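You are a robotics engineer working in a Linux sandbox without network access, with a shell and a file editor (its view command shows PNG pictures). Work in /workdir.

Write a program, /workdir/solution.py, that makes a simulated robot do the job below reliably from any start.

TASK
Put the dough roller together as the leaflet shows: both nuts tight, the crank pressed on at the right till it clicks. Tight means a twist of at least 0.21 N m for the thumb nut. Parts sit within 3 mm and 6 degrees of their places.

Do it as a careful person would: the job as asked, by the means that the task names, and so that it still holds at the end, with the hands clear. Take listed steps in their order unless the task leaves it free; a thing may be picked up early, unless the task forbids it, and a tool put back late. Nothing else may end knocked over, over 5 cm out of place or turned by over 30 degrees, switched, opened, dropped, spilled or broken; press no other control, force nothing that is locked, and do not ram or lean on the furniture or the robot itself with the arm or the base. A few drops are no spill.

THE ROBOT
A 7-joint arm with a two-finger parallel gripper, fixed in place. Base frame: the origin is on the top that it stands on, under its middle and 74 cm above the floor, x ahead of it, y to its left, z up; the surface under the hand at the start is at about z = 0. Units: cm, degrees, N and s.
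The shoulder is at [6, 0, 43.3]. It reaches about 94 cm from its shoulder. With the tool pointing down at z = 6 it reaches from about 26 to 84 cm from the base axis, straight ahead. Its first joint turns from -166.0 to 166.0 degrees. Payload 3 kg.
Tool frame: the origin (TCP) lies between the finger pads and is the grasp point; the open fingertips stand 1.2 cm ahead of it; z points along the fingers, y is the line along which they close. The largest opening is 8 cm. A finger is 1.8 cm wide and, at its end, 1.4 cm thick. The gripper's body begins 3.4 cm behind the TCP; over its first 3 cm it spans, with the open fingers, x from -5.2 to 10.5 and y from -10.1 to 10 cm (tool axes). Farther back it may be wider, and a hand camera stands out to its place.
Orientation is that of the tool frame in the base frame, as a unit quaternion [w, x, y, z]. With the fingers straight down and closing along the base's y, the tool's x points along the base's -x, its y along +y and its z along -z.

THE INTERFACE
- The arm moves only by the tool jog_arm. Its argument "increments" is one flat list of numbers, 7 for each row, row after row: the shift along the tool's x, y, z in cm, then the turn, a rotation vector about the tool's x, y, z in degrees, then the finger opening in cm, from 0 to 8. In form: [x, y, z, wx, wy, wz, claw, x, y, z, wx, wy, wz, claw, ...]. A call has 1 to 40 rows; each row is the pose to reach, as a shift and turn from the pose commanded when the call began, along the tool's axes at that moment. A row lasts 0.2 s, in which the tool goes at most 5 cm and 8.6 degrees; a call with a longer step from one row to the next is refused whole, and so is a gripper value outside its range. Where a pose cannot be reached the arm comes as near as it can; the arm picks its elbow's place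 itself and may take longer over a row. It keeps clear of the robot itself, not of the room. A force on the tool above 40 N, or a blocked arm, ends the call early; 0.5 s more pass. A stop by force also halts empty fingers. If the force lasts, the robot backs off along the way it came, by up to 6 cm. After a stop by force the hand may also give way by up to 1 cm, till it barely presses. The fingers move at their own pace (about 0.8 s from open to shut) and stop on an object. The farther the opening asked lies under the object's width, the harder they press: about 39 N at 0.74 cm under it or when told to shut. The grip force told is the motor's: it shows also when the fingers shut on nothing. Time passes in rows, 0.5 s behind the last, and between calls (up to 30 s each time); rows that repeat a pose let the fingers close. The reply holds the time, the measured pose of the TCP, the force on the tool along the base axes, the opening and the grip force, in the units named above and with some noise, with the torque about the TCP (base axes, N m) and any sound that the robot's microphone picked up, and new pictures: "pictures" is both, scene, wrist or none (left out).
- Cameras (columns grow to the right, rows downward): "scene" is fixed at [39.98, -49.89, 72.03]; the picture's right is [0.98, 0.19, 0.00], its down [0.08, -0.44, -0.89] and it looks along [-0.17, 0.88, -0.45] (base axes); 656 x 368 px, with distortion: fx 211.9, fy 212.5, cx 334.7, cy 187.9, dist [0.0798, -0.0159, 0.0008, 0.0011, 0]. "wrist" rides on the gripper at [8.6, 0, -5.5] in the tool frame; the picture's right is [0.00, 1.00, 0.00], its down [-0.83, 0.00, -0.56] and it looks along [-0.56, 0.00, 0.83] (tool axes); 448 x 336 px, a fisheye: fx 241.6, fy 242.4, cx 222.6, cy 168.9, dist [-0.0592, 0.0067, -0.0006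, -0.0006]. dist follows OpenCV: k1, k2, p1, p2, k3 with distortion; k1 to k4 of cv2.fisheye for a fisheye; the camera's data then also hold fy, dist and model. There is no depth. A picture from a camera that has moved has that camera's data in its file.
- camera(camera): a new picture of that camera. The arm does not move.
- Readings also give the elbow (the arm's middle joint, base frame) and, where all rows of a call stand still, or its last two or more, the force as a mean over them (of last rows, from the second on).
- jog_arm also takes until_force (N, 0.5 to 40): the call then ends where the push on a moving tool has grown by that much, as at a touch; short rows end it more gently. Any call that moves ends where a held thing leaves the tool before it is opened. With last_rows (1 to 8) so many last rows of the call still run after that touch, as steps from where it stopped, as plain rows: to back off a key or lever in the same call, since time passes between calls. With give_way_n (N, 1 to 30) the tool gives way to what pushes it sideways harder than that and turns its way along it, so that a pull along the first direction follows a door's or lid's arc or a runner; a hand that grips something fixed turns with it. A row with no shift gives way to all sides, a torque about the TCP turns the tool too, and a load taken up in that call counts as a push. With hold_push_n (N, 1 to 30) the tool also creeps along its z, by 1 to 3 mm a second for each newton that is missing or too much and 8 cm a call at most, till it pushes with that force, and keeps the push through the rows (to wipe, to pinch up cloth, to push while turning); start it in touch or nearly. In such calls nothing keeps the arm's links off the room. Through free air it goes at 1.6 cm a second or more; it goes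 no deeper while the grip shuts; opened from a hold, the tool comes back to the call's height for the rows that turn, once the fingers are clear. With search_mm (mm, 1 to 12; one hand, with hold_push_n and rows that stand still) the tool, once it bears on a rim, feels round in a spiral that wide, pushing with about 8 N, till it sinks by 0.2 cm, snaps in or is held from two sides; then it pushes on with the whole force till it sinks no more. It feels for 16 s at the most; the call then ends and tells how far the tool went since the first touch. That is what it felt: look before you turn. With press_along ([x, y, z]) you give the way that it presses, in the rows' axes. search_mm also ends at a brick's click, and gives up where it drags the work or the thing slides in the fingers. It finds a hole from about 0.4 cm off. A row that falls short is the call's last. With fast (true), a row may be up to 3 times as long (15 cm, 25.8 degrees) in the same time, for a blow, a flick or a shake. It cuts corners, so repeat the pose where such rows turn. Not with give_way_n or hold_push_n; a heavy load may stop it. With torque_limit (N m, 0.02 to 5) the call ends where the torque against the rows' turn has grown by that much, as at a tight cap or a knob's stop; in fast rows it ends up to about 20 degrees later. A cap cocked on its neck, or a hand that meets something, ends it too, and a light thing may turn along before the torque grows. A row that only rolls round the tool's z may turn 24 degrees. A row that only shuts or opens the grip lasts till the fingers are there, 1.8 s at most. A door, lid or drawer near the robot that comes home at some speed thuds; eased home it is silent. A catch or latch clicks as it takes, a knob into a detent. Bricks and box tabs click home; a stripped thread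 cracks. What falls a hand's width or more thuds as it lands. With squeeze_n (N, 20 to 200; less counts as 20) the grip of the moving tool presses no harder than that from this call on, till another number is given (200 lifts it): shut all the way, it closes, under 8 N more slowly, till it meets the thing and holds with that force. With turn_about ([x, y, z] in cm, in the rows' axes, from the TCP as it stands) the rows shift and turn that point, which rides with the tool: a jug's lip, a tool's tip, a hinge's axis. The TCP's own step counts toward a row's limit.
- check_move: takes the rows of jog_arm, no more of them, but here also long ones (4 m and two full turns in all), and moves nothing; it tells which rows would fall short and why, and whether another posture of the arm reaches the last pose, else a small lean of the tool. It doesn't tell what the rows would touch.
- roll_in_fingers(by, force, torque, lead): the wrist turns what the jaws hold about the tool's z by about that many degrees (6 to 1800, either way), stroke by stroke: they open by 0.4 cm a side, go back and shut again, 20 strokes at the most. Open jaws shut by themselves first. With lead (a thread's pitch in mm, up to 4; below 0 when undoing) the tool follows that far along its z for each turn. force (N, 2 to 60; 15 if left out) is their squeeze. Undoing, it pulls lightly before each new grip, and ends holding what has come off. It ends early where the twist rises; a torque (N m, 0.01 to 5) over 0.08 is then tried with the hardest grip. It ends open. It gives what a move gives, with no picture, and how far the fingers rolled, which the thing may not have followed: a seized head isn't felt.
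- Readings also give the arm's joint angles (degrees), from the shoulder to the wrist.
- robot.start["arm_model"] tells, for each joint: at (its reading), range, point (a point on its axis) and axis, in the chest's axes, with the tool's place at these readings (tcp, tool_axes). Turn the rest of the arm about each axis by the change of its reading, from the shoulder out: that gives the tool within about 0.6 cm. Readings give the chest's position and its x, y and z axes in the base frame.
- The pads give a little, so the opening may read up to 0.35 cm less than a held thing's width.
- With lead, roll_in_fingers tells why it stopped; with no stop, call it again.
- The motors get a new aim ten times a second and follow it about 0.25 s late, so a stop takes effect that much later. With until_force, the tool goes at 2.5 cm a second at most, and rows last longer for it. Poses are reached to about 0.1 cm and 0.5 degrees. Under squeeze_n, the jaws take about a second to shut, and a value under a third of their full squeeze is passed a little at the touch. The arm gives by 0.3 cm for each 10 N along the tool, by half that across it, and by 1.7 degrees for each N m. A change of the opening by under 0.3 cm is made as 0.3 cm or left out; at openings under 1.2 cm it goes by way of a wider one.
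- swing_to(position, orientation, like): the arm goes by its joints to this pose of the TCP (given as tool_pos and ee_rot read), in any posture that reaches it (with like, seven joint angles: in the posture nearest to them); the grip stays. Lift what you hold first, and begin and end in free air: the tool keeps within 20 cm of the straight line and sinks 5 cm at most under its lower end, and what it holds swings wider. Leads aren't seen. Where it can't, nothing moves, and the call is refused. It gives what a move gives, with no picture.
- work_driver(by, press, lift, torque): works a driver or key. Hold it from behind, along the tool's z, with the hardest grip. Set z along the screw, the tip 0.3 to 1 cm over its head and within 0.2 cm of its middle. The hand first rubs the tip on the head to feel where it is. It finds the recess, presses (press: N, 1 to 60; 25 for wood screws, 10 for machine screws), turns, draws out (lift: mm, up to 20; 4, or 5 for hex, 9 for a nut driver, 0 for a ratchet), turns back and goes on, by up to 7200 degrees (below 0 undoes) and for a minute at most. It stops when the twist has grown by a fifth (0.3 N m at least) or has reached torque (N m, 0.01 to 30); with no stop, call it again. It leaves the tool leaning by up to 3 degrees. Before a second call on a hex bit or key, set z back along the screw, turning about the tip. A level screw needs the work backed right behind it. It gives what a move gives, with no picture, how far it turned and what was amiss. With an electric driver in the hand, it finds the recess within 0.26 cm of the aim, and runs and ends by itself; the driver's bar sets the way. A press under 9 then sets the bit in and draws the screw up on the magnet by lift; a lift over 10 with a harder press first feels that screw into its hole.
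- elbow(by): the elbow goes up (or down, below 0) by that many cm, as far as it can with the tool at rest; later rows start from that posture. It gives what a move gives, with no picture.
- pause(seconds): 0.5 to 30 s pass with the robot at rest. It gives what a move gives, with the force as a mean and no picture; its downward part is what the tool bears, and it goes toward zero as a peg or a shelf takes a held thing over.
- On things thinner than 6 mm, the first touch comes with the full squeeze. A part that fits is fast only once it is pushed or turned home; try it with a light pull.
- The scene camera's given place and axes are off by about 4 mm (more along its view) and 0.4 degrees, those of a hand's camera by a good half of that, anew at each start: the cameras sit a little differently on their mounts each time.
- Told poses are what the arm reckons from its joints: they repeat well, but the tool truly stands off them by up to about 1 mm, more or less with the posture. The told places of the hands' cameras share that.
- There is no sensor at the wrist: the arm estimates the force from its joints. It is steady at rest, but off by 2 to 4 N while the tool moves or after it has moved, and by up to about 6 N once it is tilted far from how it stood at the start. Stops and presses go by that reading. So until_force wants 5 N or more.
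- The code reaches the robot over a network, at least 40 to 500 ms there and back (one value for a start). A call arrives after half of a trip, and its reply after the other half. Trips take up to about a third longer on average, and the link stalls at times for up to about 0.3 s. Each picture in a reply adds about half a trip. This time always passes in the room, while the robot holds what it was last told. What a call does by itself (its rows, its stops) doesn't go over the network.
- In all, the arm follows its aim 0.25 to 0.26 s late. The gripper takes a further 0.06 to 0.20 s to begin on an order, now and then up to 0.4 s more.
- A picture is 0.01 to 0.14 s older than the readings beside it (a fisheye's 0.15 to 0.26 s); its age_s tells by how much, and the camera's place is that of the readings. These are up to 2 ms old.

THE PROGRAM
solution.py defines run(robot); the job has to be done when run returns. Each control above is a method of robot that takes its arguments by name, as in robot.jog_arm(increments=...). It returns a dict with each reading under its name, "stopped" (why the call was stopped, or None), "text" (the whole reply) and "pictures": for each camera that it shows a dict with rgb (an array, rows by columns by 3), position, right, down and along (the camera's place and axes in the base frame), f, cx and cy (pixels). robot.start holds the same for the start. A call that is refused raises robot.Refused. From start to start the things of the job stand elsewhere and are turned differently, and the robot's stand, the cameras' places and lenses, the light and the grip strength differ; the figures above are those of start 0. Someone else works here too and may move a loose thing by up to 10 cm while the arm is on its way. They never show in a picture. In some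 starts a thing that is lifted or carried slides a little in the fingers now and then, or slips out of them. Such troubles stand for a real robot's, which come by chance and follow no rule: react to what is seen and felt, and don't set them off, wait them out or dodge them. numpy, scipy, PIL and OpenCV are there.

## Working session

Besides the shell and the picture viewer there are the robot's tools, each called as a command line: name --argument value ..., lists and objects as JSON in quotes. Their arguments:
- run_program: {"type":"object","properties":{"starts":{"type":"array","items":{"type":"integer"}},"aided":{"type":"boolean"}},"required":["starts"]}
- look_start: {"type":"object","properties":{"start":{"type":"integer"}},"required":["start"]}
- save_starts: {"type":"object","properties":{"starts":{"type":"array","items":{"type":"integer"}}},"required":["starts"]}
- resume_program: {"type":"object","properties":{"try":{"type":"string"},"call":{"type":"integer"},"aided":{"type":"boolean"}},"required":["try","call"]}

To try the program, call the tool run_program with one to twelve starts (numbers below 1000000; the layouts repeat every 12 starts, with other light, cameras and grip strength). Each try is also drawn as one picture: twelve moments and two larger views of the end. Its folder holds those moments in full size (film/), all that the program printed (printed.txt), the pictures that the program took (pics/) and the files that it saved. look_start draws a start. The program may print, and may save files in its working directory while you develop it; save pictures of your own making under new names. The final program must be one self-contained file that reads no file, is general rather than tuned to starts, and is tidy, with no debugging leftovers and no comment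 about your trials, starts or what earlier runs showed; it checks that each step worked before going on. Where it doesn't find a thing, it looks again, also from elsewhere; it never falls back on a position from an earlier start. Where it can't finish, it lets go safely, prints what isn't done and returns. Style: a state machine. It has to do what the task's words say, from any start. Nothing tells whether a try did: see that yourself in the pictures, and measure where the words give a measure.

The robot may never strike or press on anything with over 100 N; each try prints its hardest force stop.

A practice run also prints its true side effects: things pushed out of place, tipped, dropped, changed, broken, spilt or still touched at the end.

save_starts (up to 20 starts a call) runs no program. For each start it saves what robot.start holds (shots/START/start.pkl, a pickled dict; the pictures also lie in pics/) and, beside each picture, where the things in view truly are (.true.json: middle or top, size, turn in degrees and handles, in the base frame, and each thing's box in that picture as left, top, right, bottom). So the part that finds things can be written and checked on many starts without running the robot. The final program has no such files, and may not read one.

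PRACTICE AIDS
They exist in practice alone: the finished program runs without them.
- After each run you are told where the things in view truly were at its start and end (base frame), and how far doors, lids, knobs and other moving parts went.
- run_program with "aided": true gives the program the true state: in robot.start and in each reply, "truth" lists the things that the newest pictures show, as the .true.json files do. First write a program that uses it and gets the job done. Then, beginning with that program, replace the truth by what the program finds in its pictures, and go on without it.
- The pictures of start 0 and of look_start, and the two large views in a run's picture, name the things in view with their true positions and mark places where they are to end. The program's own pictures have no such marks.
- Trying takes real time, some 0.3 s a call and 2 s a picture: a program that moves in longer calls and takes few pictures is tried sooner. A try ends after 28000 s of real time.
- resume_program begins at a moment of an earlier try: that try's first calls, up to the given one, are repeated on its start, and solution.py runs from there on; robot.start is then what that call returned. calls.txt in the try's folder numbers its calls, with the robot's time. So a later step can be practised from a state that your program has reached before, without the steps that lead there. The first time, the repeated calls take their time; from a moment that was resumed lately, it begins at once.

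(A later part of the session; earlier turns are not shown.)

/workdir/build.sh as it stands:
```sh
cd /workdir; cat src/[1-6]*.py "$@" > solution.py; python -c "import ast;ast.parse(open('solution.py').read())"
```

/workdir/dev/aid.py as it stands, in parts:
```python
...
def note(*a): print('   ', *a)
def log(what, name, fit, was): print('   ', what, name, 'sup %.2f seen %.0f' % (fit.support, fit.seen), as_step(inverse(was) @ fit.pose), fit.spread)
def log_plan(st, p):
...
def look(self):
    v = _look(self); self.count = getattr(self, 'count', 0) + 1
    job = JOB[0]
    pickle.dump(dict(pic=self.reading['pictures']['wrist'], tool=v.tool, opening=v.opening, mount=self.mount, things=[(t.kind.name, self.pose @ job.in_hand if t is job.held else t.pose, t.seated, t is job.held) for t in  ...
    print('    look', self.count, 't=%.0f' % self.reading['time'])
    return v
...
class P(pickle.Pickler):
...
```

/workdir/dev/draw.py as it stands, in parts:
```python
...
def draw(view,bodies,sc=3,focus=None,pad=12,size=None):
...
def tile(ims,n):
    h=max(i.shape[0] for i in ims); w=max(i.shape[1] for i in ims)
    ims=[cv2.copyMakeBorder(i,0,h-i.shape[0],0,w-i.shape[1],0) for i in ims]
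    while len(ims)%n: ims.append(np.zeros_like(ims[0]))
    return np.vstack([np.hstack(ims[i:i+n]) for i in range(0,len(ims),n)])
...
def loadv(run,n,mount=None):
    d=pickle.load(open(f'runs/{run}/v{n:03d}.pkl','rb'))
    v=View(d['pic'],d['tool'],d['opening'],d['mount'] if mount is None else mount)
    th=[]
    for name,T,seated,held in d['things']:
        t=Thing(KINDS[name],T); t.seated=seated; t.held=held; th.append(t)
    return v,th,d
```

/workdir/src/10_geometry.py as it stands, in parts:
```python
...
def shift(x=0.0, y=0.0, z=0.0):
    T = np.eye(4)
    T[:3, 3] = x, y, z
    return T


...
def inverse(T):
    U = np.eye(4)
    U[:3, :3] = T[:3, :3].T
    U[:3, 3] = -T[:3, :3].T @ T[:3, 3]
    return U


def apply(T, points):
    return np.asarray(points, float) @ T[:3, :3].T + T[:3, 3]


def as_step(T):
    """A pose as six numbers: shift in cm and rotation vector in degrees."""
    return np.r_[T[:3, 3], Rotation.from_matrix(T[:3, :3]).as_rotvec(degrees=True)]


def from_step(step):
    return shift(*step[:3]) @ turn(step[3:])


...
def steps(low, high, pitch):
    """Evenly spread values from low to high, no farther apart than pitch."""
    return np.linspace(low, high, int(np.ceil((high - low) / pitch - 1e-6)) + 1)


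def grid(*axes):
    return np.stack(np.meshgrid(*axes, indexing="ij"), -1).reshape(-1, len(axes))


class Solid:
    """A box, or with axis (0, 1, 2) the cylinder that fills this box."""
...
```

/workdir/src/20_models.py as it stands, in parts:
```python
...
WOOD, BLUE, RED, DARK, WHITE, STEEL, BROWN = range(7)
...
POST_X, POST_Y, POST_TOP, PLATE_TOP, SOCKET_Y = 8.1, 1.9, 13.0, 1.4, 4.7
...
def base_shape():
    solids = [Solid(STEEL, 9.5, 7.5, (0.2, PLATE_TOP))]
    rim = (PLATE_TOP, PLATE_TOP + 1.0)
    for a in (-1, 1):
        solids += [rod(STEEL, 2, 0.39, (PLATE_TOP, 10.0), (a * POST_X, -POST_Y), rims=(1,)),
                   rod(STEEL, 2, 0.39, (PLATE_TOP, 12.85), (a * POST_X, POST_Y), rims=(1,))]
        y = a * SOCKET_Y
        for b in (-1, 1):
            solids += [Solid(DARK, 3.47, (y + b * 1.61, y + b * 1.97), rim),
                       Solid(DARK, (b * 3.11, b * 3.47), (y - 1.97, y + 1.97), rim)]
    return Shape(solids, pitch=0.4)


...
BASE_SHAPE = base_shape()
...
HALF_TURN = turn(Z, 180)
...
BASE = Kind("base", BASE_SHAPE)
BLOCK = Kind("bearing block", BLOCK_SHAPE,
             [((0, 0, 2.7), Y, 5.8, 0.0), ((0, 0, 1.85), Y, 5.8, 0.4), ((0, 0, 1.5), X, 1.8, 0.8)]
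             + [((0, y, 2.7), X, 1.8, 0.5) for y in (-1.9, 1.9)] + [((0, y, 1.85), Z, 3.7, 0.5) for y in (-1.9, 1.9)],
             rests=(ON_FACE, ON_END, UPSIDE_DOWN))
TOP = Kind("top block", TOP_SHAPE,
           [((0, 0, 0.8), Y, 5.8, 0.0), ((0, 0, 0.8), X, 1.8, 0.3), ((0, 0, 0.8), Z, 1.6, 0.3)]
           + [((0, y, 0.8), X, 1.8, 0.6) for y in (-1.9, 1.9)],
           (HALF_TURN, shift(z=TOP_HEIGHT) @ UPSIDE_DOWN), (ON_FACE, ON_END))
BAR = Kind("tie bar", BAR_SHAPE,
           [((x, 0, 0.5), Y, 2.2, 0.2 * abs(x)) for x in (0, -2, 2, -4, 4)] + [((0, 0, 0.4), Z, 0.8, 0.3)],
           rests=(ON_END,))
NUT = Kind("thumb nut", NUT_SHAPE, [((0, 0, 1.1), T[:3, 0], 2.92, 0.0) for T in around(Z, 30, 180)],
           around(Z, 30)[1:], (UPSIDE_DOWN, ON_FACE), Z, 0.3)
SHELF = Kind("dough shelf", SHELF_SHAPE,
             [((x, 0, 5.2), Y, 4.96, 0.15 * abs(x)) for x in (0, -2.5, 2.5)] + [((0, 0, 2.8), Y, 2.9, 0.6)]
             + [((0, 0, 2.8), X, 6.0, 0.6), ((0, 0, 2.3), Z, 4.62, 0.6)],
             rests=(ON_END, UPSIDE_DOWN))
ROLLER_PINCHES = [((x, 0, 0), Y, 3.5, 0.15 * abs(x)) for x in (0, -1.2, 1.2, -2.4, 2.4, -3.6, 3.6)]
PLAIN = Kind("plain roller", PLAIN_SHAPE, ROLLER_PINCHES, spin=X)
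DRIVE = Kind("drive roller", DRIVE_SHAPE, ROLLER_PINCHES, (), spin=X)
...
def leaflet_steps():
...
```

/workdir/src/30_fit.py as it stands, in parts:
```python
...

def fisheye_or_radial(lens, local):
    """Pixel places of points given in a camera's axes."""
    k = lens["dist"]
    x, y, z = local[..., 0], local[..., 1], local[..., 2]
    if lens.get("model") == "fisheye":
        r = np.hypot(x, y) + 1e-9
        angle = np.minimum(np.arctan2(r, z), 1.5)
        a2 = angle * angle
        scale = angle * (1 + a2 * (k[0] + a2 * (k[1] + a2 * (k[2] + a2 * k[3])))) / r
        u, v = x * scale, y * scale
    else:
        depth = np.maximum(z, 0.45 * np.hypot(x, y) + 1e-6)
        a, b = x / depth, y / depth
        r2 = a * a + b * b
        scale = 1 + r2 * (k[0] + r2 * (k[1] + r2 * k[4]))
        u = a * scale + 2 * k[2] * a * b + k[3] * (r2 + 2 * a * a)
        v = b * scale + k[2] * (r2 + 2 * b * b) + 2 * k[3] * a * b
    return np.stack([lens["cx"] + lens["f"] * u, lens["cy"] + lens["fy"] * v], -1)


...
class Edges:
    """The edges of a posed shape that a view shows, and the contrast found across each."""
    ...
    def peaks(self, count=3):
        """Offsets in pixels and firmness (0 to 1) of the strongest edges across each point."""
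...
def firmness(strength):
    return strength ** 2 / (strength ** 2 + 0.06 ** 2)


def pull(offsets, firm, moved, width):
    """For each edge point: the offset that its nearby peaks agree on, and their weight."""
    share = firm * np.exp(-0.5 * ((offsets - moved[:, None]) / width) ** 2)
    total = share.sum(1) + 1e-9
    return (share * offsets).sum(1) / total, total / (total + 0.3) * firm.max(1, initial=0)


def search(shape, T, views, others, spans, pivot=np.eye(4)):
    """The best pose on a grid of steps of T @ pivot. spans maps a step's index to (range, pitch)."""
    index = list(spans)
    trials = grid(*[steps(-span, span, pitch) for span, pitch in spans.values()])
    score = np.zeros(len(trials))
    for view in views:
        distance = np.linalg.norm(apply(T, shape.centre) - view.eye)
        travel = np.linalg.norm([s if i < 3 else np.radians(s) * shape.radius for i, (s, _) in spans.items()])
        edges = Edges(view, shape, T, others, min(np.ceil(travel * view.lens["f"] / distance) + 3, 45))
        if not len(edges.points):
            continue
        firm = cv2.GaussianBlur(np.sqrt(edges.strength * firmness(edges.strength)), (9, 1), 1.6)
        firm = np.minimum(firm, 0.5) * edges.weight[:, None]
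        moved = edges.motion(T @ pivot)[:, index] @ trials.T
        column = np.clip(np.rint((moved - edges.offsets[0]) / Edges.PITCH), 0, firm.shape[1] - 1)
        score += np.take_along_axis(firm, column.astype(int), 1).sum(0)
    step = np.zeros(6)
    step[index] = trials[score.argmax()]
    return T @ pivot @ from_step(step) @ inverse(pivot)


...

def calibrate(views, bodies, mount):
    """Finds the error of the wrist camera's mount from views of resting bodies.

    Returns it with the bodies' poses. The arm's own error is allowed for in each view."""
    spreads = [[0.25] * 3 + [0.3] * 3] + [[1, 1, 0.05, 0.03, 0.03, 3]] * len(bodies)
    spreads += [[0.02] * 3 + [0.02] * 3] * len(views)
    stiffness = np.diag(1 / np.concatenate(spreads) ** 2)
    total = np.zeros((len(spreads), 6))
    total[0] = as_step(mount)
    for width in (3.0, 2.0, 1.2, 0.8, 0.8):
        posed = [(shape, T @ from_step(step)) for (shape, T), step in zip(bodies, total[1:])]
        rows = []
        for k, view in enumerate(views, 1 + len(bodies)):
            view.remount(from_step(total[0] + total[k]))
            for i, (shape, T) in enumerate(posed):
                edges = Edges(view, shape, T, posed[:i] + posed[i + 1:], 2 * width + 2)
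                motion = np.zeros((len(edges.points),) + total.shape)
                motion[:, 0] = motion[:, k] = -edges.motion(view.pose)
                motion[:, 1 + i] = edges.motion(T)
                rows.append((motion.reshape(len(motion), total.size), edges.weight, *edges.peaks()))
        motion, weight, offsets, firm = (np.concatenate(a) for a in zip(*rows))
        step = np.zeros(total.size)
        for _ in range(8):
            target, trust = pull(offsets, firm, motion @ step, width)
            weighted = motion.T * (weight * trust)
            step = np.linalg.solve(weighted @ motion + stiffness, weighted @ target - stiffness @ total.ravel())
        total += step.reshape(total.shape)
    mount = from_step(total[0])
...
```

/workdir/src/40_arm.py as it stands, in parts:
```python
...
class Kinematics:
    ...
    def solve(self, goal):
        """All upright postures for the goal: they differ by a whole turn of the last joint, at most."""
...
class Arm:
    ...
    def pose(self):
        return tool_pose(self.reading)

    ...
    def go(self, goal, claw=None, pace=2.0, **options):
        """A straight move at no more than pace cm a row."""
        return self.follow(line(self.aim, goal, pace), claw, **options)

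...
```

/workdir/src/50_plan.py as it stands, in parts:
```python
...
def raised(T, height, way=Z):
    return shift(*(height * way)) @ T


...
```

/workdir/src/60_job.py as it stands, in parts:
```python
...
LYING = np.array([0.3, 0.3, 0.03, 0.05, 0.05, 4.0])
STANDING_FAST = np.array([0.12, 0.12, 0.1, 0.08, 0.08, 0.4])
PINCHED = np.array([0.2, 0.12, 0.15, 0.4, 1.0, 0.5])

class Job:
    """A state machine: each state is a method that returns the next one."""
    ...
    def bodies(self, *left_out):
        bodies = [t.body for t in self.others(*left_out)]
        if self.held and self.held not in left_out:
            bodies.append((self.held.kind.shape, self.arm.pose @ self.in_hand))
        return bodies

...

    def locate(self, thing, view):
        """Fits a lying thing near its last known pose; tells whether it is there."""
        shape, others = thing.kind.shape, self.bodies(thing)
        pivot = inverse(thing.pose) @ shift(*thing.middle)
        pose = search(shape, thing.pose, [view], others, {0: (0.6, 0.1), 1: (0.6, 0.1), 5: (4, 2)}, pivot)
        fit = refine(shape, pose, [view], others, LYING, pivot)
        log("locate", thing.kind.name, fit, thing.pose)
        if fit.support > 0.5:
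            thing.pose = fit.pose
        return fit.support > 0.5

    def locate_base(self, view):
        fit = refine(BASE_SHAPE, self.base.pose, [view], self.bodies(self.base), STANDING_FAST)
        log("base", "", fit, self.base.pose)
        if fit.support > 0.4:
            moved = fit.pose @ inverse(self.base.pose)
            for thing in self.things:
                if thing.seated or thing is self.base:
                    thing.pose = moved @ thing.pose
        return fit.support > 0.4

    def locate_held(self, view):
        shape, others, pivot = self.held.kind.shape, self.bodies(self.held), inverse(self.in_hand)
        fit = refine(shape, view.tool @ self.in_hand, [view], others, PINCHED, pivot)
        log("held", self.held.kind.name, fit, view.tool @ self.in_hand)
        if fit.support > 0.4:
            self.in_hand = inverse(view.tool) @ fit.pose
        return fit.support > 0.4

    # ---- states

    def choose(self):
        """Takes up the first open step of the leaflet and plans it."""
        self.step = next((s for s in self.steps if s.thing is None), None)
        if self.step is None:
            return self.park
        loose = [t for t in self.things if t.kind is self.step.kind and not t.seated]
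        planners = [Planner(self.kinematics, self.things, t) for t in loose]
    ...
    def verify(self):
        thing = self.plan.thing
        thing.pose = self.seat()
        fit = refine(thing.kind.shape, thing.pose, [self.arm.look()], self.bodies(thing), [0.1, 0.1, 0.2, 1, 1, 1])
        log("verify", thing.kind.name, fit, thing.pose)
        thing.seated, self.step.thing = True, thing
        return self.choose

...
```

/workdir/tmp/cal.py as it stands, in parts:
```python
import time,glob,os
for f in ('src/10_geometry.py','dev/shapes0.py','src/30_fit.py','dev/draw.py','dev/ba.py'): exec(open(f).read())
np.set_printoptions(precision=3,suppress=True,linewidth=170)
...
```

View /workdir/tmp/a.png

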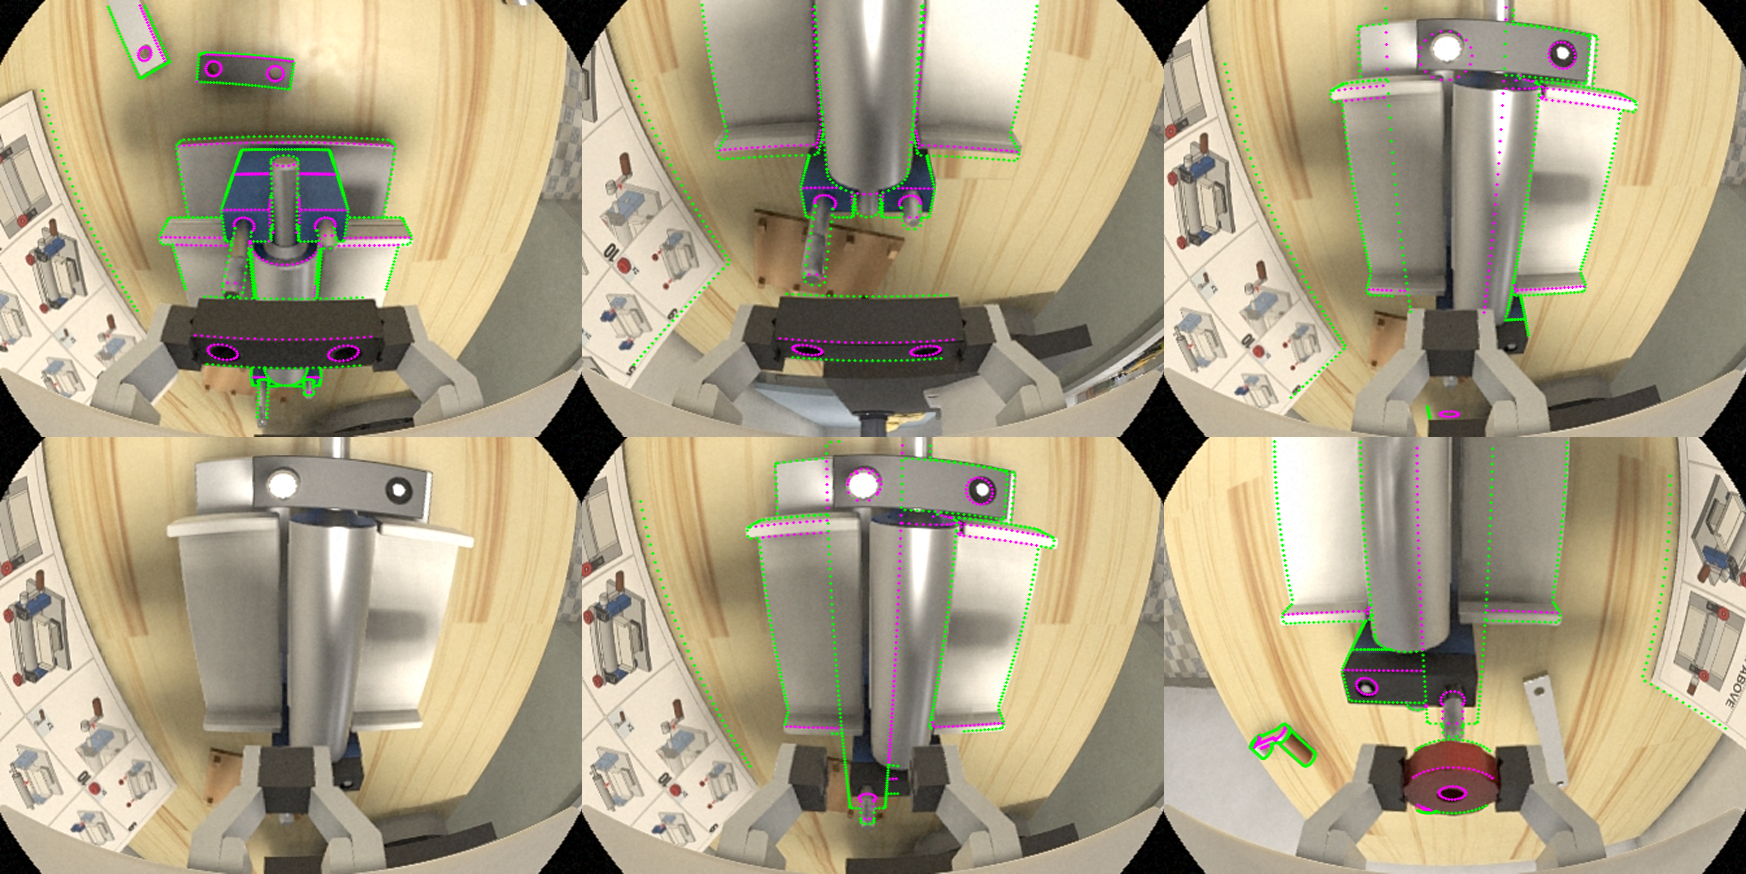

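```bash
cd /workdir && cat > tmp/f.py <<'EOF'
import glob,sys
for f in sorted(glob.glob('src/[1-5]*.py')): exec(open(f).read())
exec(open('dev/draw.py').read())
np.set_printoptions(precision=3,suppress=True,linewidth=170)
M=from_step(np.array([0.045,-0.04,0.147,-0.1,0.24,-0.11]))
v,th,d=loadv('013_start0',6,M); B=[t for t in th if t.kind is BASE][0].pose.copy(); print(as_step(B)); B[2,3]=0
ims=[]
for n,box in ((31,(120,90,320,190)),(10,(120,190,320,290)),(23,(120,70,320,170)),(4,(120,100,320,200)),(2,(120,100,320,200)),(3,(120,100,320,200))):
    v,th,d=loadv('013_start0',n,M)
    im=draw(v,[(BASE_SHAPE,B)]+[t.body for t in th if t.seated or t.held],4)
    ims.append(im[box[1]*4:box[3]*4,box[0]*4:box[2]*4])
cv2.imwrite('tmp/a.png',tile(ims,2))
EOF
python tmp/f.py
```

```text
[47.919 14.853 -0.091  0.01  -0.014 -2.759]
```

View /workdir/tmp/a.png

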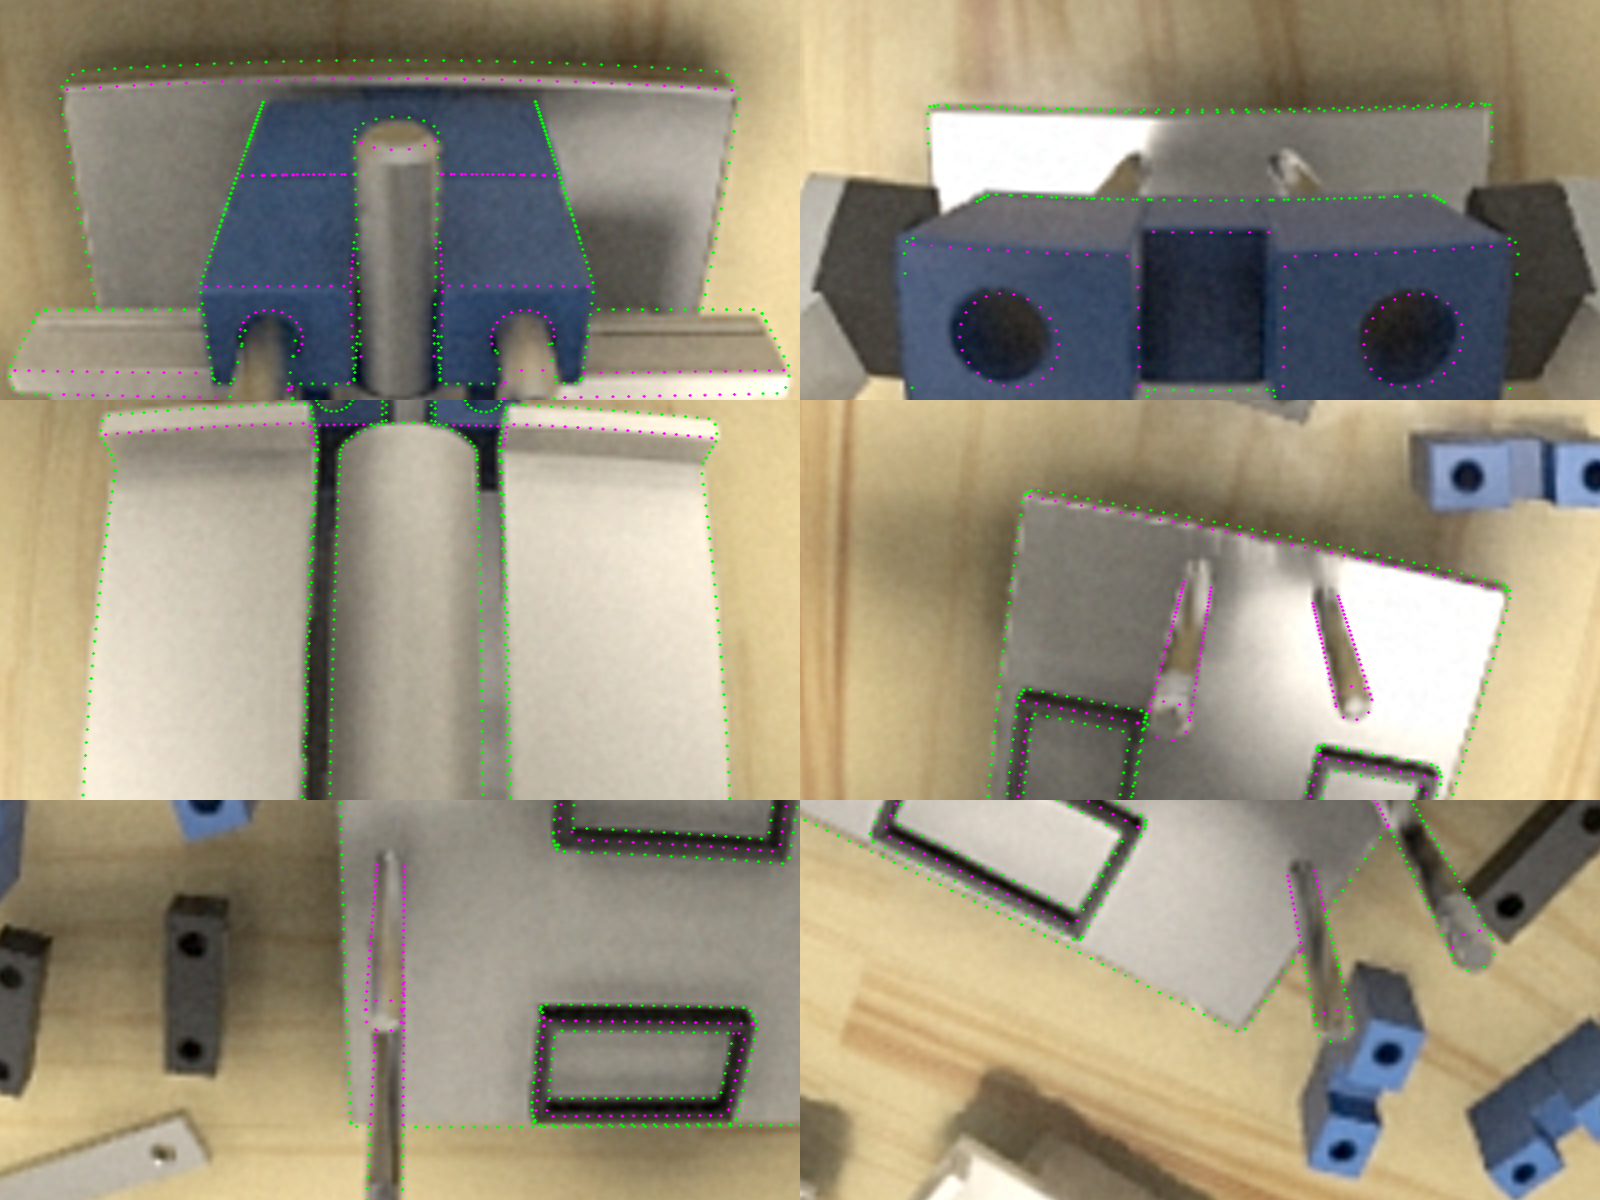

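```bash
cd /workdir && python - <<'EOF'
s=open('src/30_fit.py').read()
a=s.index("def search("); b=s.index("def calibrate(")
s=s[:a]+'''def edges_of(group, views, others, move, reach):
    """The edges of a group of (shape, pose) bodies, moved together, in each view."""
    group = [(shape, move @ T) for shape, T in group]
    return [Edges(view, shape, T, group[:i] + group[i + 1:] + others, reach)
            for view in views for i, (shape, T) in enumerate(group)]


def search(group, views, others, pivot, spans):
    """The best move of a group on a grid of steps in the frame pivot. spans: step's index -> (range, pitch)."""
    index = list(spans)
    trials = grid(*[steps(-span, span, pitch) for span, pitch in spans.values()])
    score = np.zeros(len(trials))
    radius = max(shape.radius for shape, _ in group)
    travel = np.linalg.norm([s if i < 3 else np.radians(s) * radius for i, (s, _) in spans.items()])
    for view in views:
        reach = min(np.ceil(travel * view.lens["f"] / np.linalg.norm(pivot[:3, 3] - view.eye)) + 3, 45)
        for edges in edges_of(group, [view], others, np.eye(4), reach):
            if len(edges.points):
                firm = cv2.GaussianBlur(np.sqrt(edges.strength * firmness(edges.strength)), (9, 1), 1.6)
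                firm = np.minimum(firm, 0.5) * edges.weight[:, None]
                moved = edges.motion(pivot)[:, index] @ trials.T
                column = np.clip(np.rint((moved + reach) / Edges.PITCH), 0, firm.shape[1] - 1)
                score += np.take_along_axis(firm, column.astype(int), 1).sum(0)
    step = np.zeros(6)
    step[index] = trials[score.argmax()]
    return step


class Fit:
    """A group's step in the frame of its pivot and the same as a move in the room.

    seen is how much of its outline the views should show, and support the share of that which they do."""

    def __init__(self, step, pivot, support, seen):
        self.step, self.support, self.seen = step, support, seen
        self.move = pivot @ from_step(step) @ inverse(pivot)


def refine(group, views, others, pivot, freedom, first=np.zeros(6), widths=(2.0, 1.2, 0.8)):
    """Draws a group onto the edges in the views, from a first step on; freedom is the steps' prior spread."""
    stiffness = np.diag(1 / np.maximum(freedom, 1e-4) ** 2)
    total = np.array(first, float)
    for width in widths:
        here = pivot @ from_step(total)
        edges = edges_of(group, views, others, here @ inverse(pivot), 2 * width + 2)
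        motion = np.vstack([e.motion(here) for e in edges])
        weight = np.concatenate([e.weight for e in edges]) * EDGE_TRUST
        offsets, firm = (np.vstack(a) for a in zip(*[e.peaks() for e in edges]))
        step = np.zeros(6)
        for _ in range(8):
            target, trust = pull(offsets, firm, motion @ step, width)
            weighted = motion.T * (weight * trust)
            step = np.linalg.solve(weighted @ motion + stiffness, weighted @ target - stiffness @ (total - first))
        total += step
    counted = np.concatenate([e.length * e.contrast for e in edges])
    found = (firm * (np.abs(offsets - (motion @ step)[:, None]) < 1.0)).max(1, initial=0)
    return Fit(total, pivot, counted @ found / (counted.sum() + 1e-6), counted.sum())


'''+s[b:]
s=s.replace("def fisheye_or_radial","EDGE_TRUST = 0.3  # the points along one edge share most of their error\n\n\ndef fisheye_or_radial")
s=s.replace("[[1, 1, 0.05, 0.03, 0.03, 3]]","[[1, 1, 0.005, 0.01, 0.01, 3]]")
s=s.replace("edges.weight, *edges.peaks()))","edges.weight * EDGE_TRUST, *edges.peaks()))")
s=s.replace("[[0.02] * 3 + [0.02] * 3]","[[0.035] * 3 + [0.03] * 3]")
open('src/30_fit.py','w').write(s)
s=open('src/20_models.py').read()
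s=s.replace("solids = [Solid(STEEL, 9.5, 7.5, (0.2, PLATE_TOP))]","solids = [Solid(STEEL, 9.43, 7.43, (PLATE_TOP - 0.1, PLATE_TOP))]  # its sides only mirror the table")
open('src/20_models.py','w').write(s)
EOF
cat > tmp/f.py <<'EOF'
import glob,sys
for f in sorted(glob.glob('src/[1-5]*.py')): exec(open(f).read())
exec(open('dev/draw.py').read())
np.set_printoptions(precision=2,suppress=True,linewidth=170)
M=from_step(np.array([0.045,-0.04,0.147,-0.1,0.24,-0.11]))
vs=[loadv('013_start0',n,np.eye(4))[0] for n in range(1,6)]
v,th,d=loadv('013_start0',1)
for kinds in ((BASE,BLOCK,TOP),(BASE,),(BLOCK,TOP),(BASE,BLOCK,TOP,SHELF,BAR,NUT)):
    fit=[t for t in th if t.kind in kinds]
    m,poses=calibrate(vs,[t.body for t in fit],np.eye(4)); print(as_step(m),as_step(poses[0]))
B=poses[0]
for n in range(6,41):
    v,th,d=loadv('013_start0',n,m)
    h=[t for t in th if t.held]
    if not h: continue
    h=h[0]; b=[t for t in th if t.kind is BASE][0]
    mv=B@inverse(b.pose)
    S=leaflet_steps(); seated=[t for t in th if t.seated]
    for t in seated:
        rel=[s.place for s in S if s.kind is t.kind]; P=min(rel,key=lambda P:np.linalg.norm((B@P)[:3,3]-t.pose[:3,3])); 
        t.pose=B@P@(HALF_TURN if (B[:3,0]@t.pose[:3,0])<0 else np.eye(4))
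    b.pose=B
    out=''
    for kinds in ((BASE,),(BASE,BLOCK,TOP),(BASE,BLOCK,TOP,SHELF,PLAIN,DRIVE)):
        g=[t for t in seated+[b] if t.kind in kinds]
        f=refine([t.body for t in g],[v],[t.body for t in th if t not in g and t.kind is not BAR],B@shift(z=8),np.array([.08,.08,.08,.06,.06,.15]))
        out+=' | %.2f %3.0f %s'%(f.support,f.seen,f.step[[0,1,2,5]])
    H=refine([h.body],[v],[t.body for t in th if t is not h],v.tool,np.array([.2,.12,.15,.4,1,.5]))
    tr=[t for t in d['truth'] if t['name'].split()[-1]==h.kind.name.split()[-1] and t['centre'][2]>6 and np.linalg.norm(np.array(t['centre'])-h.middle)<1.5]
    c=apply(H.move,h.middle)
    print(n,'%-13s'%h.kind.name,out,' H',H.step,*[(np.array(t['centre'])-c,t['tilt']) for t in tr])
EOF
python tmp/f.py
```

```text
[ 0.06 -0.    0.06 -0.07  0.25 -0.14] [47.94 14.85 -0.    0.   -0.   -2.8 ]
[ 0.06  0.02  0.05 -0.04  0.26 -0.02] [47.95 14.86 -0.    0.   -0.   -2.91]
[ 0.06 -0.03  0.08 -0.11  0.26 -0.23] [27.07  5.77 -0.   -0.    0.   10.67]
[ 0.07  0.    0.05 -0.06  0.23 -0.16] [47.94 14.85 -0.    0.   -0.   -2.79]
7 bearing block  | 0.84 408 [-0.02 -0.04 -0.   -0.03] | 0.84 408 [-0.02 -0.04 -0.   -0.03] | 0.84 408 [-0.02 -0.04 -0.   -0.03]  H [-0.15 -0.02 -0.17 -0.08 -0.01  0.  ] (array([-0.  ,  0.18, -0.09]), 0)
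10 bearing block  | 0.91 218 [0.04 0.01 0.04 0.07] | 0.91 218 [0.04 0.01 0.04 0.07] | 0.91 218 [0.04 0.01 0.04 0.07]  H [ 0.07 -0.05 -0.06  0.    0.06  0.06] (array([-0.07,  0.06, -0.07]), 0)
13 plain roller   | 0.71 350 [ 0.02 -0.02  0.11 -0.05] | 0.56 526 [-0.01 -0.02  0.11 -0.06] | 0.56 526 [-0.01 -0.02  0.11 -0.06]  H [-0.07  0.13  0.02 -0.01  1.82 -0.05] (array([-0.05,  0.16, -0.14]), 88)
16 dough shelf    | 0.78 328 [-0.06 -0.1  -0.    0.03] | 0.74 419 [-0.03 -0.05  0.04  0.11] | 0.71 493 [-0.03 -0.06  0.04  0.1 ]  H [-0.09  0.12 -0.07  0.07 -0.16  0.15] (array([ 0.02,  0.12, -0.07]), 0)
19 dough shelf    | 0.88 211 [-0.06  0.08  0.04 -0.11] | 0.68 318 [-0.05  0.07  0.01 -0.08] | 0.68 488 [-0.05 -0.01  0.18 -0.03]  H [-0.02 -0.03 -0.03  0.11 -0.29  0.02] (array([-0.  ,  0.1 , -0.16]), 0)
22 bearing block  | 0.63  75 [-0.01 -0.01  0.    0.02] | 0.65 186 [ 0.04 -0.04  0.01 -0.03] | 0.76 702 [ 0.03 -0.03  0.04 -0.07]  H [ 0.05 -0.06 -0.05  0.03 -0.19 -0.01] (array([-0.05,  0.07, -0.1 ]), 0)
25 bearing block  | 0.83  85 [ 0.06 -0.    0.    0.07] | 0.77 128 [ 0.07 -0.01  0.    0.07] | 0.81 209 [ 0.07 -0.01  0.03  0.07]  H [ 0.02 -0.06 -0.   -0.12 -0.09  0.12] (array([ 0.01,  0.1 , -0.09]), 0)
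28 drive roller   | 0.63 204 [-0.03 -0.01  0.08 -0.26] | 0.66 377 [-0.04 -0.02  0.11 -0.19] | 0.70 549 [-0.04 -0.02  0.11 -0.19]  H [ 0.06  0.12 -0.16 -0.04  1.   -0.27] (array([-0.08,  0.08, -0.33]), 86)
31 top block      | 0.77 259 [ 0.08 -0.04  0.   -0.02] | 0.74 451 [ 0.03 -0.04  0.07 -0.03] | 0.71 689 [ 0.   -0.04  0.06 -0.09]  H [-0.07  0.11 -0.03  0.01  0.2  -0.05] (array([ 0.11,  0.16, -0.06]), 0)
34 top block      | 0.57  68 [ 0.02 -0.01 -0.01  0.  ] | 0.71 157 [-0.04 -0.03  0.05  0.03] | 0.72 500 [ 0.01 -0.07  0.08 -0.13]  H [-0.12  0.08 -0.02 -0.03 -0.1  -0.01] (array([ 0.06,  0.05, -0.04]), 0)
37 tie bar        | 0.80  69 [-0.01 -0.01 -0.05  0.01] | 0.67 216 [-0.   -0.02  0.1  -0.06] | 0.68 693 [ 0.   -0.02  0.1  -0.13]  H [-0.01 -0.06 -0.02  0.01 -0.84 -0.14]
40 thumb nut      | 0.83  24 [-0.01  0.02 -0.01  0.01] | 0.86 164 [-0.01  0.03  0.06 -0.02] | 0.70 507 [-0.05  0.02  0.1  -0.04]  H [ 0.05 -0.04 -0.14 -0.   -0.2   0.  ] (array([-0.01,  0.1 , -0.19]), 0)
```

```bash
cd /workdir && python - <<'EOF'
s=open('src/60_job.py').read()
a=s.index("    def locate(self"); b=s.index("    # ---- states")
s=s[:a]+'''    def locate(self, thing, view):
        """Fits a lying thing near its last known pose; tells whether it is there."""
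        scene = [thing.body], [view], self.bodies(thing), shift(*thing.middle)
        fit = refine(*scene, LYING, search(*scene, {0: (0.6, 0.1), 1: (0.6, 0.1), 5: (4, 2)}))
        log("locate", thing.kind.name, fit)
        if fit.support > 0.5:
            thing.pose = fit.move @ thing.pose
        return fit.support > 0.5

    def locate_base(self, view):
        built = [t for t in self.things if t.seated or t is self.base]
        firm = [t for t in built if t.kind in (BASE, BLOCK, TOP, BAR)]
        fit = refine([t.body for t in firm], [view], self.bodies(*firm), self.base.pose @ shift(z=8), STANDING_FAST)
        log("base", "", fit)
        if fit.support > 0.4:
            for thing in built:
                thing.pose = fit.move @ thing.pose
        return fit.support > 0.4

    def locate_held(self, view):
        pose = view.tool @ self.in_hand
        fit = refine([(self.held.kind.shape, pose)], [view], self.bodies(self.held), view.tool, PINCHED)
        log("held", self.held.kind.name, fit)
        if fit.support > 0.4:
            self.in_hand = inverse(view.tool) @ fit.move @ pose
        return fit.support > 0.4

'''+s[b:]
s=s.replace('''refine(thing.kind.shape, thing.pose, [self.arm.look()], self.bodies(thing), [0.1, 0.1, 0.2, 1, 1, 1])
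        log("verify", thing.kind.name, fit, thing.pose)''','''refine([thing.body], [self.arm.look()], self.bodies(thing), thing.pose, [0.1, 0.1, 0.2, 1, 1, 1])
        log("verify", thing.kind.name, fit)''')
s=s.replace("[0.12, 0.12, 0.1, 0.08, 0.08, 0.4]","[0.1, 0.1, 0.1, 0.06, 0.06, 0.2]").replace("[0.2, 0.12, 0.15, 0.4, 1.0, 0.5]","[0.2, 0.12, 0.15, 0.4, 2.0, 0.5]")
open('src/60_job.py','w').write(s)
s=open('dev/aid.py').read()
s=s.replace("def log(what, name, fit, was): print('   ', what, name, 'sup %.2f seen %.0f' % (fit.support, fit.seen), as_step(inverse(was) @ fit.pose), fit.spread)","def log(what, name, fit): print('   ', what, name, 'sup %.2f seen %.0f' % (fit.support, fit.seen), fit.step)")
open('dev/aid.py','w').write(s)
s=open('src/20_models.py').read()
s=s.replace("Y, 3.5, 0.15 * abs(x))","Y, 3.5, 0.6 * abs(x))")
open('src/20_models.py','w').write(s)
EOF
ls runs/013_start0/s_4* | sed 's/.*s_//' | tr '\n' ' '; awk '$2>407' runs/013_start0/calls.txt | tr '\n' ';'
cat > dev/x1.py <<'EOF'
def probe(self):
    arm, thing, grip, take = self.arm, self.plan.thing, self.plan.grip, self.plan.take
    tool = thing.pose @ grip.pose
    arm.go(raised(tool,1)); f0=arm.force
    for z in (1.4,1.3,1.2,1.1,1.0,.9,.8):
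        arm.go(raised(tool,z-tool[2,3]),pace=.2); note(z,arm.pose[2,3],arm.force-f0)
        if (arm.force-f0)[2]>5: break
    for z in (1.3,1.2,1.15):
        arm.go(raised(tool,z-tool[2,3]),pace=.3); arm.grip(0); note('z',arm.pose[2,3],'w',arm.width,arm.force)
        for h in (.3,1,3):
            s=arm.go(raised(tool,h),pace=.5); note(h,s,arm.width,arm.force)
        arm.go(raised(tool,z-tool[2,3]+.05),pace=.3); arm.grip(4)
Job.probe=probe
RESUME='probe'
EOF
sh build.sh dev/aid.py dev/aid2.py dev/x1.py
```

```text
406.7_061-verify.pkl 407.7_062-choose.pkl 407.7_063-approach.pkl 414.4_064-grasp.pkl 426.9_065-align.pkl 427.9_066-insert.pkl 435.5_067-verify.pkl 436.4_068-choose.pkl 436.4_069-approach.pkl 444.2_070-grasp.pkl 459.0_071-align.pkl 460.0_072-screw.pkl 200 407.7 s jog_arm;201 408.9 s jog_arm;202 411.7 s swing_to;203 413.5 s jog_arm;204 414.4 s jog_arm;205 416.4 s jog_arm;206 418.7 s jog_arm;207 420.3 s jog_arm;208 421.9 s jog_arm;209 422.9 s jog_arm;210 425.4 s swing_to;211 426.9 s jog_arm;212 427.9 s jog_arm;213 429.2 s jog_arm;214 432.4 s jog_arm;215 433.9 s jog_arm;216 435.5 s jog_arm;217 436.4 s jog_arm;218 438.8 s jog_arm;219 441.5 s swing_to;220 443.2 s jog_arm;221 444.2 s jog_arm;222 446.1 s jog_arm;223 448.5 s jog_arm;224 450.0 s jog_arm;225 451.6 s jog_arm;226 453.8 s jog_arm;227 458.0 s swing_to;228 459.0 s jog_arm;229 460.0 s jog_arm;
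```

resume_program --try "013_start0" --call 204 --aided true

```text
start 0: the program ran to its end; ended at 451 s after 26 calls; force stops 3, the hardest at 40 N; side effects: none; picture: runs/014_start0/film.png
truly, at the start (base frame, cm): roller base middle [47.9, 14.9, 6.5], turned -3.0 degrees; bearing block middle [27.1, 5.9, 1.9], turned 10.0 degrees; bearing block middle [19.7, -0.2, 1.9], turned 22.0 degrees; bearing block middle [60.8, 7.8, 1.9], turned 12.0 degrees; bearing block middle [67.8, 9.7, 1.9], turned -18.0 degrees; plain roller middle [22.0, 17.3, 2.3], turned 72.0 degrees; drive roller middle [25.5, 24.8, 2.3], turned -108.0 degrees; dough shelf middle [40.0, -6.1, 3.1], turned 0.0 degrees; top block middle [62.3, 16.7, 0.8], turned -10.0 degrees; dough shelf middle [55.9, -2.5, 3.1], turned -13.0 degrees; top block middle [69.0, 17.3, 0.8], turned -22.0 degrees; tie bar middle [72.3, 25.9, 0.4], turned 18.0 degrees; thumb nut middle [83.2, 11.9, 0.8], turned -1.0 degrees; thumb nut middle [76.5, 12.7, 0.8], turned 16.0 degrees; roller crank middle [73.0, -4.5, 1.1], turned 115.0 degrees
truly, at the end (base frame, cm): roller base middle [47.9, 14.9, 6.5], turned -3.0 degrees; bearing block middle [56.0, 14.6, 6.9], turned -3.0 degrees; bearing block middle [39.7, 15.3, 6.9], turned -3.0 degrees; bearing block middle [39.8, 15.3, 3.2], turned -3.0 degrees; bearing block middle [56.0, 14.5, 3.2], turned 177.0 degrees; plain roller middle [47.9, 14.9, 4.4], turned -93.0 degrees; drive roller middle [48.8, 14.8, 8.1], turned 88.0 degrees; dough shelf middle [47.7, 10.2, 4.5], turned -3.0 degrees; top block middle [39.8, 15.4, 9.6], turned -3.0 degrees; dough shelf middle [48.2, 19.6, 4.5], turned -3.0 degrees; top block middle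 [56.0, 14.5, 9.6], turned -3.0 degrees; tie bar middle [72.6, 26.0, 0.4], turned 18.0 degrees; thumb nut middle [83.2, 11.9, 0.8], turned -1.0 degrees; thumb nut middle [76.5, 12.7, 0.8], turned 16.0 degrees; roller crank middle [73.0, -4.5, 1.1], turned 115.0 degrees; roller leaflet middle [43.2, 43.5, 13.3], turned 4.0 degrees
resuming /workdir/runs/013_start0/s_414.4_064-grasp.pkl
    1.4 1.44 [0.7 0.7 0. ]
    1.3 1.31 [ 0.7  0.1 -0.1]
    1.2 1.3 [ 0.2 -0.1  2.1]
    1.1 1.3 [-1.7 -1.2  5.2]
    z 1.31 w 2.14 [-0.3 -2.4  3.3]
    0.3 None 2.14 [ 0.3  0.3 -2.1]
    1 None 2.22 [ 0.2 -1.1 -1.3]
    3 stopped in row 1: the held thing left the tool; the commanded pose is now the measured one 0.0 [ 0.  -0.8 -0.9]
    z 1.3 w 3.84 [ 0.4 -1.3  1.7]
    0.3 None 2.14 [ 1.  -0.7 -0.8]
    1 None 2.14 [-0.6 -1.3 -2.8]
    3 None 2.14 [-0.6  1.1 -3.3]
    z 1.3 w 2.14 [-0.4 -1.6  0.1]
    0.3 None 2.14 [-0.3 -0.3 -1.2]
    1 None 2.14 [ 1.3 -0.3 -0.7]
    3 None 2.14 [-0.2 -1.  -0.9]
```

```bash
cd /workdir && tail -27 runs/014_start0/calls.txt | tr '\n' ';'
cat > dev/x1.py <<'EOF'
def probe(self):
    arm, thing, grip, take = self.arm, self.plan.thing, self.plan.grip, self.plan.take
    tool = thing.pose @ grip.pose
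    arm.go(raised(tool,1)); f0=arm.force
    for z in (1.4,1.3,1.2,1.1,1.0):
        s=arm.go(raised(tool,z-tool[2,3]),pace=.2); note(z,arm.pose[2,3],arm.force-f0,s,arm.reading['torque'])
    arm.go(raised(tool,1))
    s=arm.go(raised(tool,-.5),pace=.1,until_force=6); note(arm.pose[2,3],arm.force-f0,s)
    for z in (1.5,1.4,1.3):
        s=arm.go(raised(tool,z-tool[2,3]),pace=.3); arm.grip(0); note('z',arm.pose[2,3],'w',arm.width,arm.force,s,arm.reading['stopped'])
        arm.grip(4);  note('open',arm.reading['stopped'])
Job.probe=probe
RESUME='probe'
EOF
sh build.sh dev/aid.py dev/aid2.py dev/x1.py
```

```text
204 414.4 s jog_arm;205 415.9 s jog_arm;206 417.7 s jog_arm;207 418.7 s jog_arm;208 419.6 s jog_arm;209 420.6 s jog_arm;210 421.5 s jog_arm;211 423.1 s jog_arm;212 424.1 s jog_arm;213 425.2 s jog_arm;214 425.9 s jog_arm;215 427.5 s jog_arm;216 429.6 s jog_arm;217 430.9 s jog_arm;218 431.9 s jog_arm;219 433.4 s jog_arm;220 434.6 s jog_arm;221 436.3 s jog_arm;222 439.3 s jog_arm;223 440.8 s jog_arm;224 441.8 s jog_arm;225 443.0 s jog_arm;226 444.0 s jog_arm;227 445.1 s jog_arm;228 446.9 s jog_arm;229 449.8 s jog_arm;230 450.9 s jog_arm;
```

resume_program --try "013_start0" --call 204

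```text
start 0: the program ran to its end; ended at 438 s after 17 calls; force stops 0; side effects: none; picture: runs/015_start0/film.png
truly, at the start (base frame, cm): roller base middle [47.9, 14.9, 6.5], turned -3.0 degrees; bearing block middle [27.1, 5.9, 1.9], turned 10.0 degrees; bearing block middle [19.7, -0.2, 1.9], turned 22.0 degrees; bearing block middle [60.8, 7.8, 1.9], turned 12.0 degrees; bearing block middle [67.8, 9.7, 1.9], turned -18.0 degrees; plain roller middle [22.0, 17.3, 2.3], turned 72.0 degrees; drive roller middle [25.5, 24.8, 2.3], turned -108.0 degrees; dough shelf middle [40.0, -6.1, 3.1], turned 0.0 degrees; top block middle [62.3, 16.7, 0.8], turned -10.0 degrees; dough shelf middle [55.9, -2.5, 3.1], turned -13.0 degrees; top block middle [69.0, 17.3, 0.8], turned -22.0 degrees; tie bar middle [72.3, 25.9, 0.4], turned 18.0 degrees; thumb nut middle [83.2, 11.9, 0.8], turned -1.0 degrees; thumb nut middle [76.5, 12.7, 0.8], turned 16.0 degrees; roller crank middle [73.0, -4.5, 1.1], turned 115.0 degrees
truly, at the end (base frame, cm): roller base middle [47.9, 14.9, 6.5], turned -3.0 degrees; bearing block middle [56.0, 14.6, 6.9], turned -3.0 degrees; bearing block middle [39.7, 15.3, 6.9], turned -3.0 degrees; bearing block middle [39.8, 15.3, 3.2], turned -3.0 degrees; bearing block middle [56.0, 14.5, 3.2], turned 177.0 degrees; plain roller middle [47.9, 14.9, 4.4], turned -93.0 degrees; drive roller middle [48.8, 14.8, 8.1], turned 88.0 degrees; dough shelf middle [47.7, 10.2, 4.5], turned -3.0 degrees; top block middle [39.8, 15.4, 9.6], turned -3.0 degrees; dough shelf middle [48.2, 19.6, 4.5], turned -3.0 degrees; top block middle [56.0, 14.5, 9.6], turned -3.0 degrees; tie bar middle [72.4, 25.9, 0.4], turned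 18.0 degrees; thumb nut middle [83.2, 11.9, 0.8], turned -1.0 degrees; thumb nut middle [76.5, 12.7, 0.8], turned 16.0 degrees; roller crank middle [73.0, -4.5, 1.1], turned 115.0 degrees; roller leaflet middle [43.2, 43.5, 13.3], turned 4.0 degrees
resuming /workdir/runs/014_start0/s_414.4_001-probe.pkl
    1.4 1.46 [0.7 0.7 0. ] None [-0.06, 0.09, 0.07]
    1.3 1.29 [ 0.7  0.1 -0.1] None [0.12, 0.02, -0.03]
    1.2 1.28 [ 0.2 -0.1  2.1] None [0.06, 0.05, -0.05]
    1.1 1.28 [-1.7 -1.2  5.2] None [0.11, -0.02, -0.06]
    1.0 1.28 [-2.9 -1.3  7.1] None [0.05, 0.03, -0.07]
    1.3 [-0.4  0.3  0.3] stopped in row 14: the force on the tool changed by as much as was asked; the commanded pose now lies on the row's line, as far along as the tool got
    z 1.5 w 2.12 [-0.1 -0.4 -0.3] None None
    open None
    z 1.38 w 2.14 [ 0.3 -0.9 -1. ] None None
    open None
    z 1.28 w 2.14 [-0.1 -1.1 -0.9] None None
    open None
```

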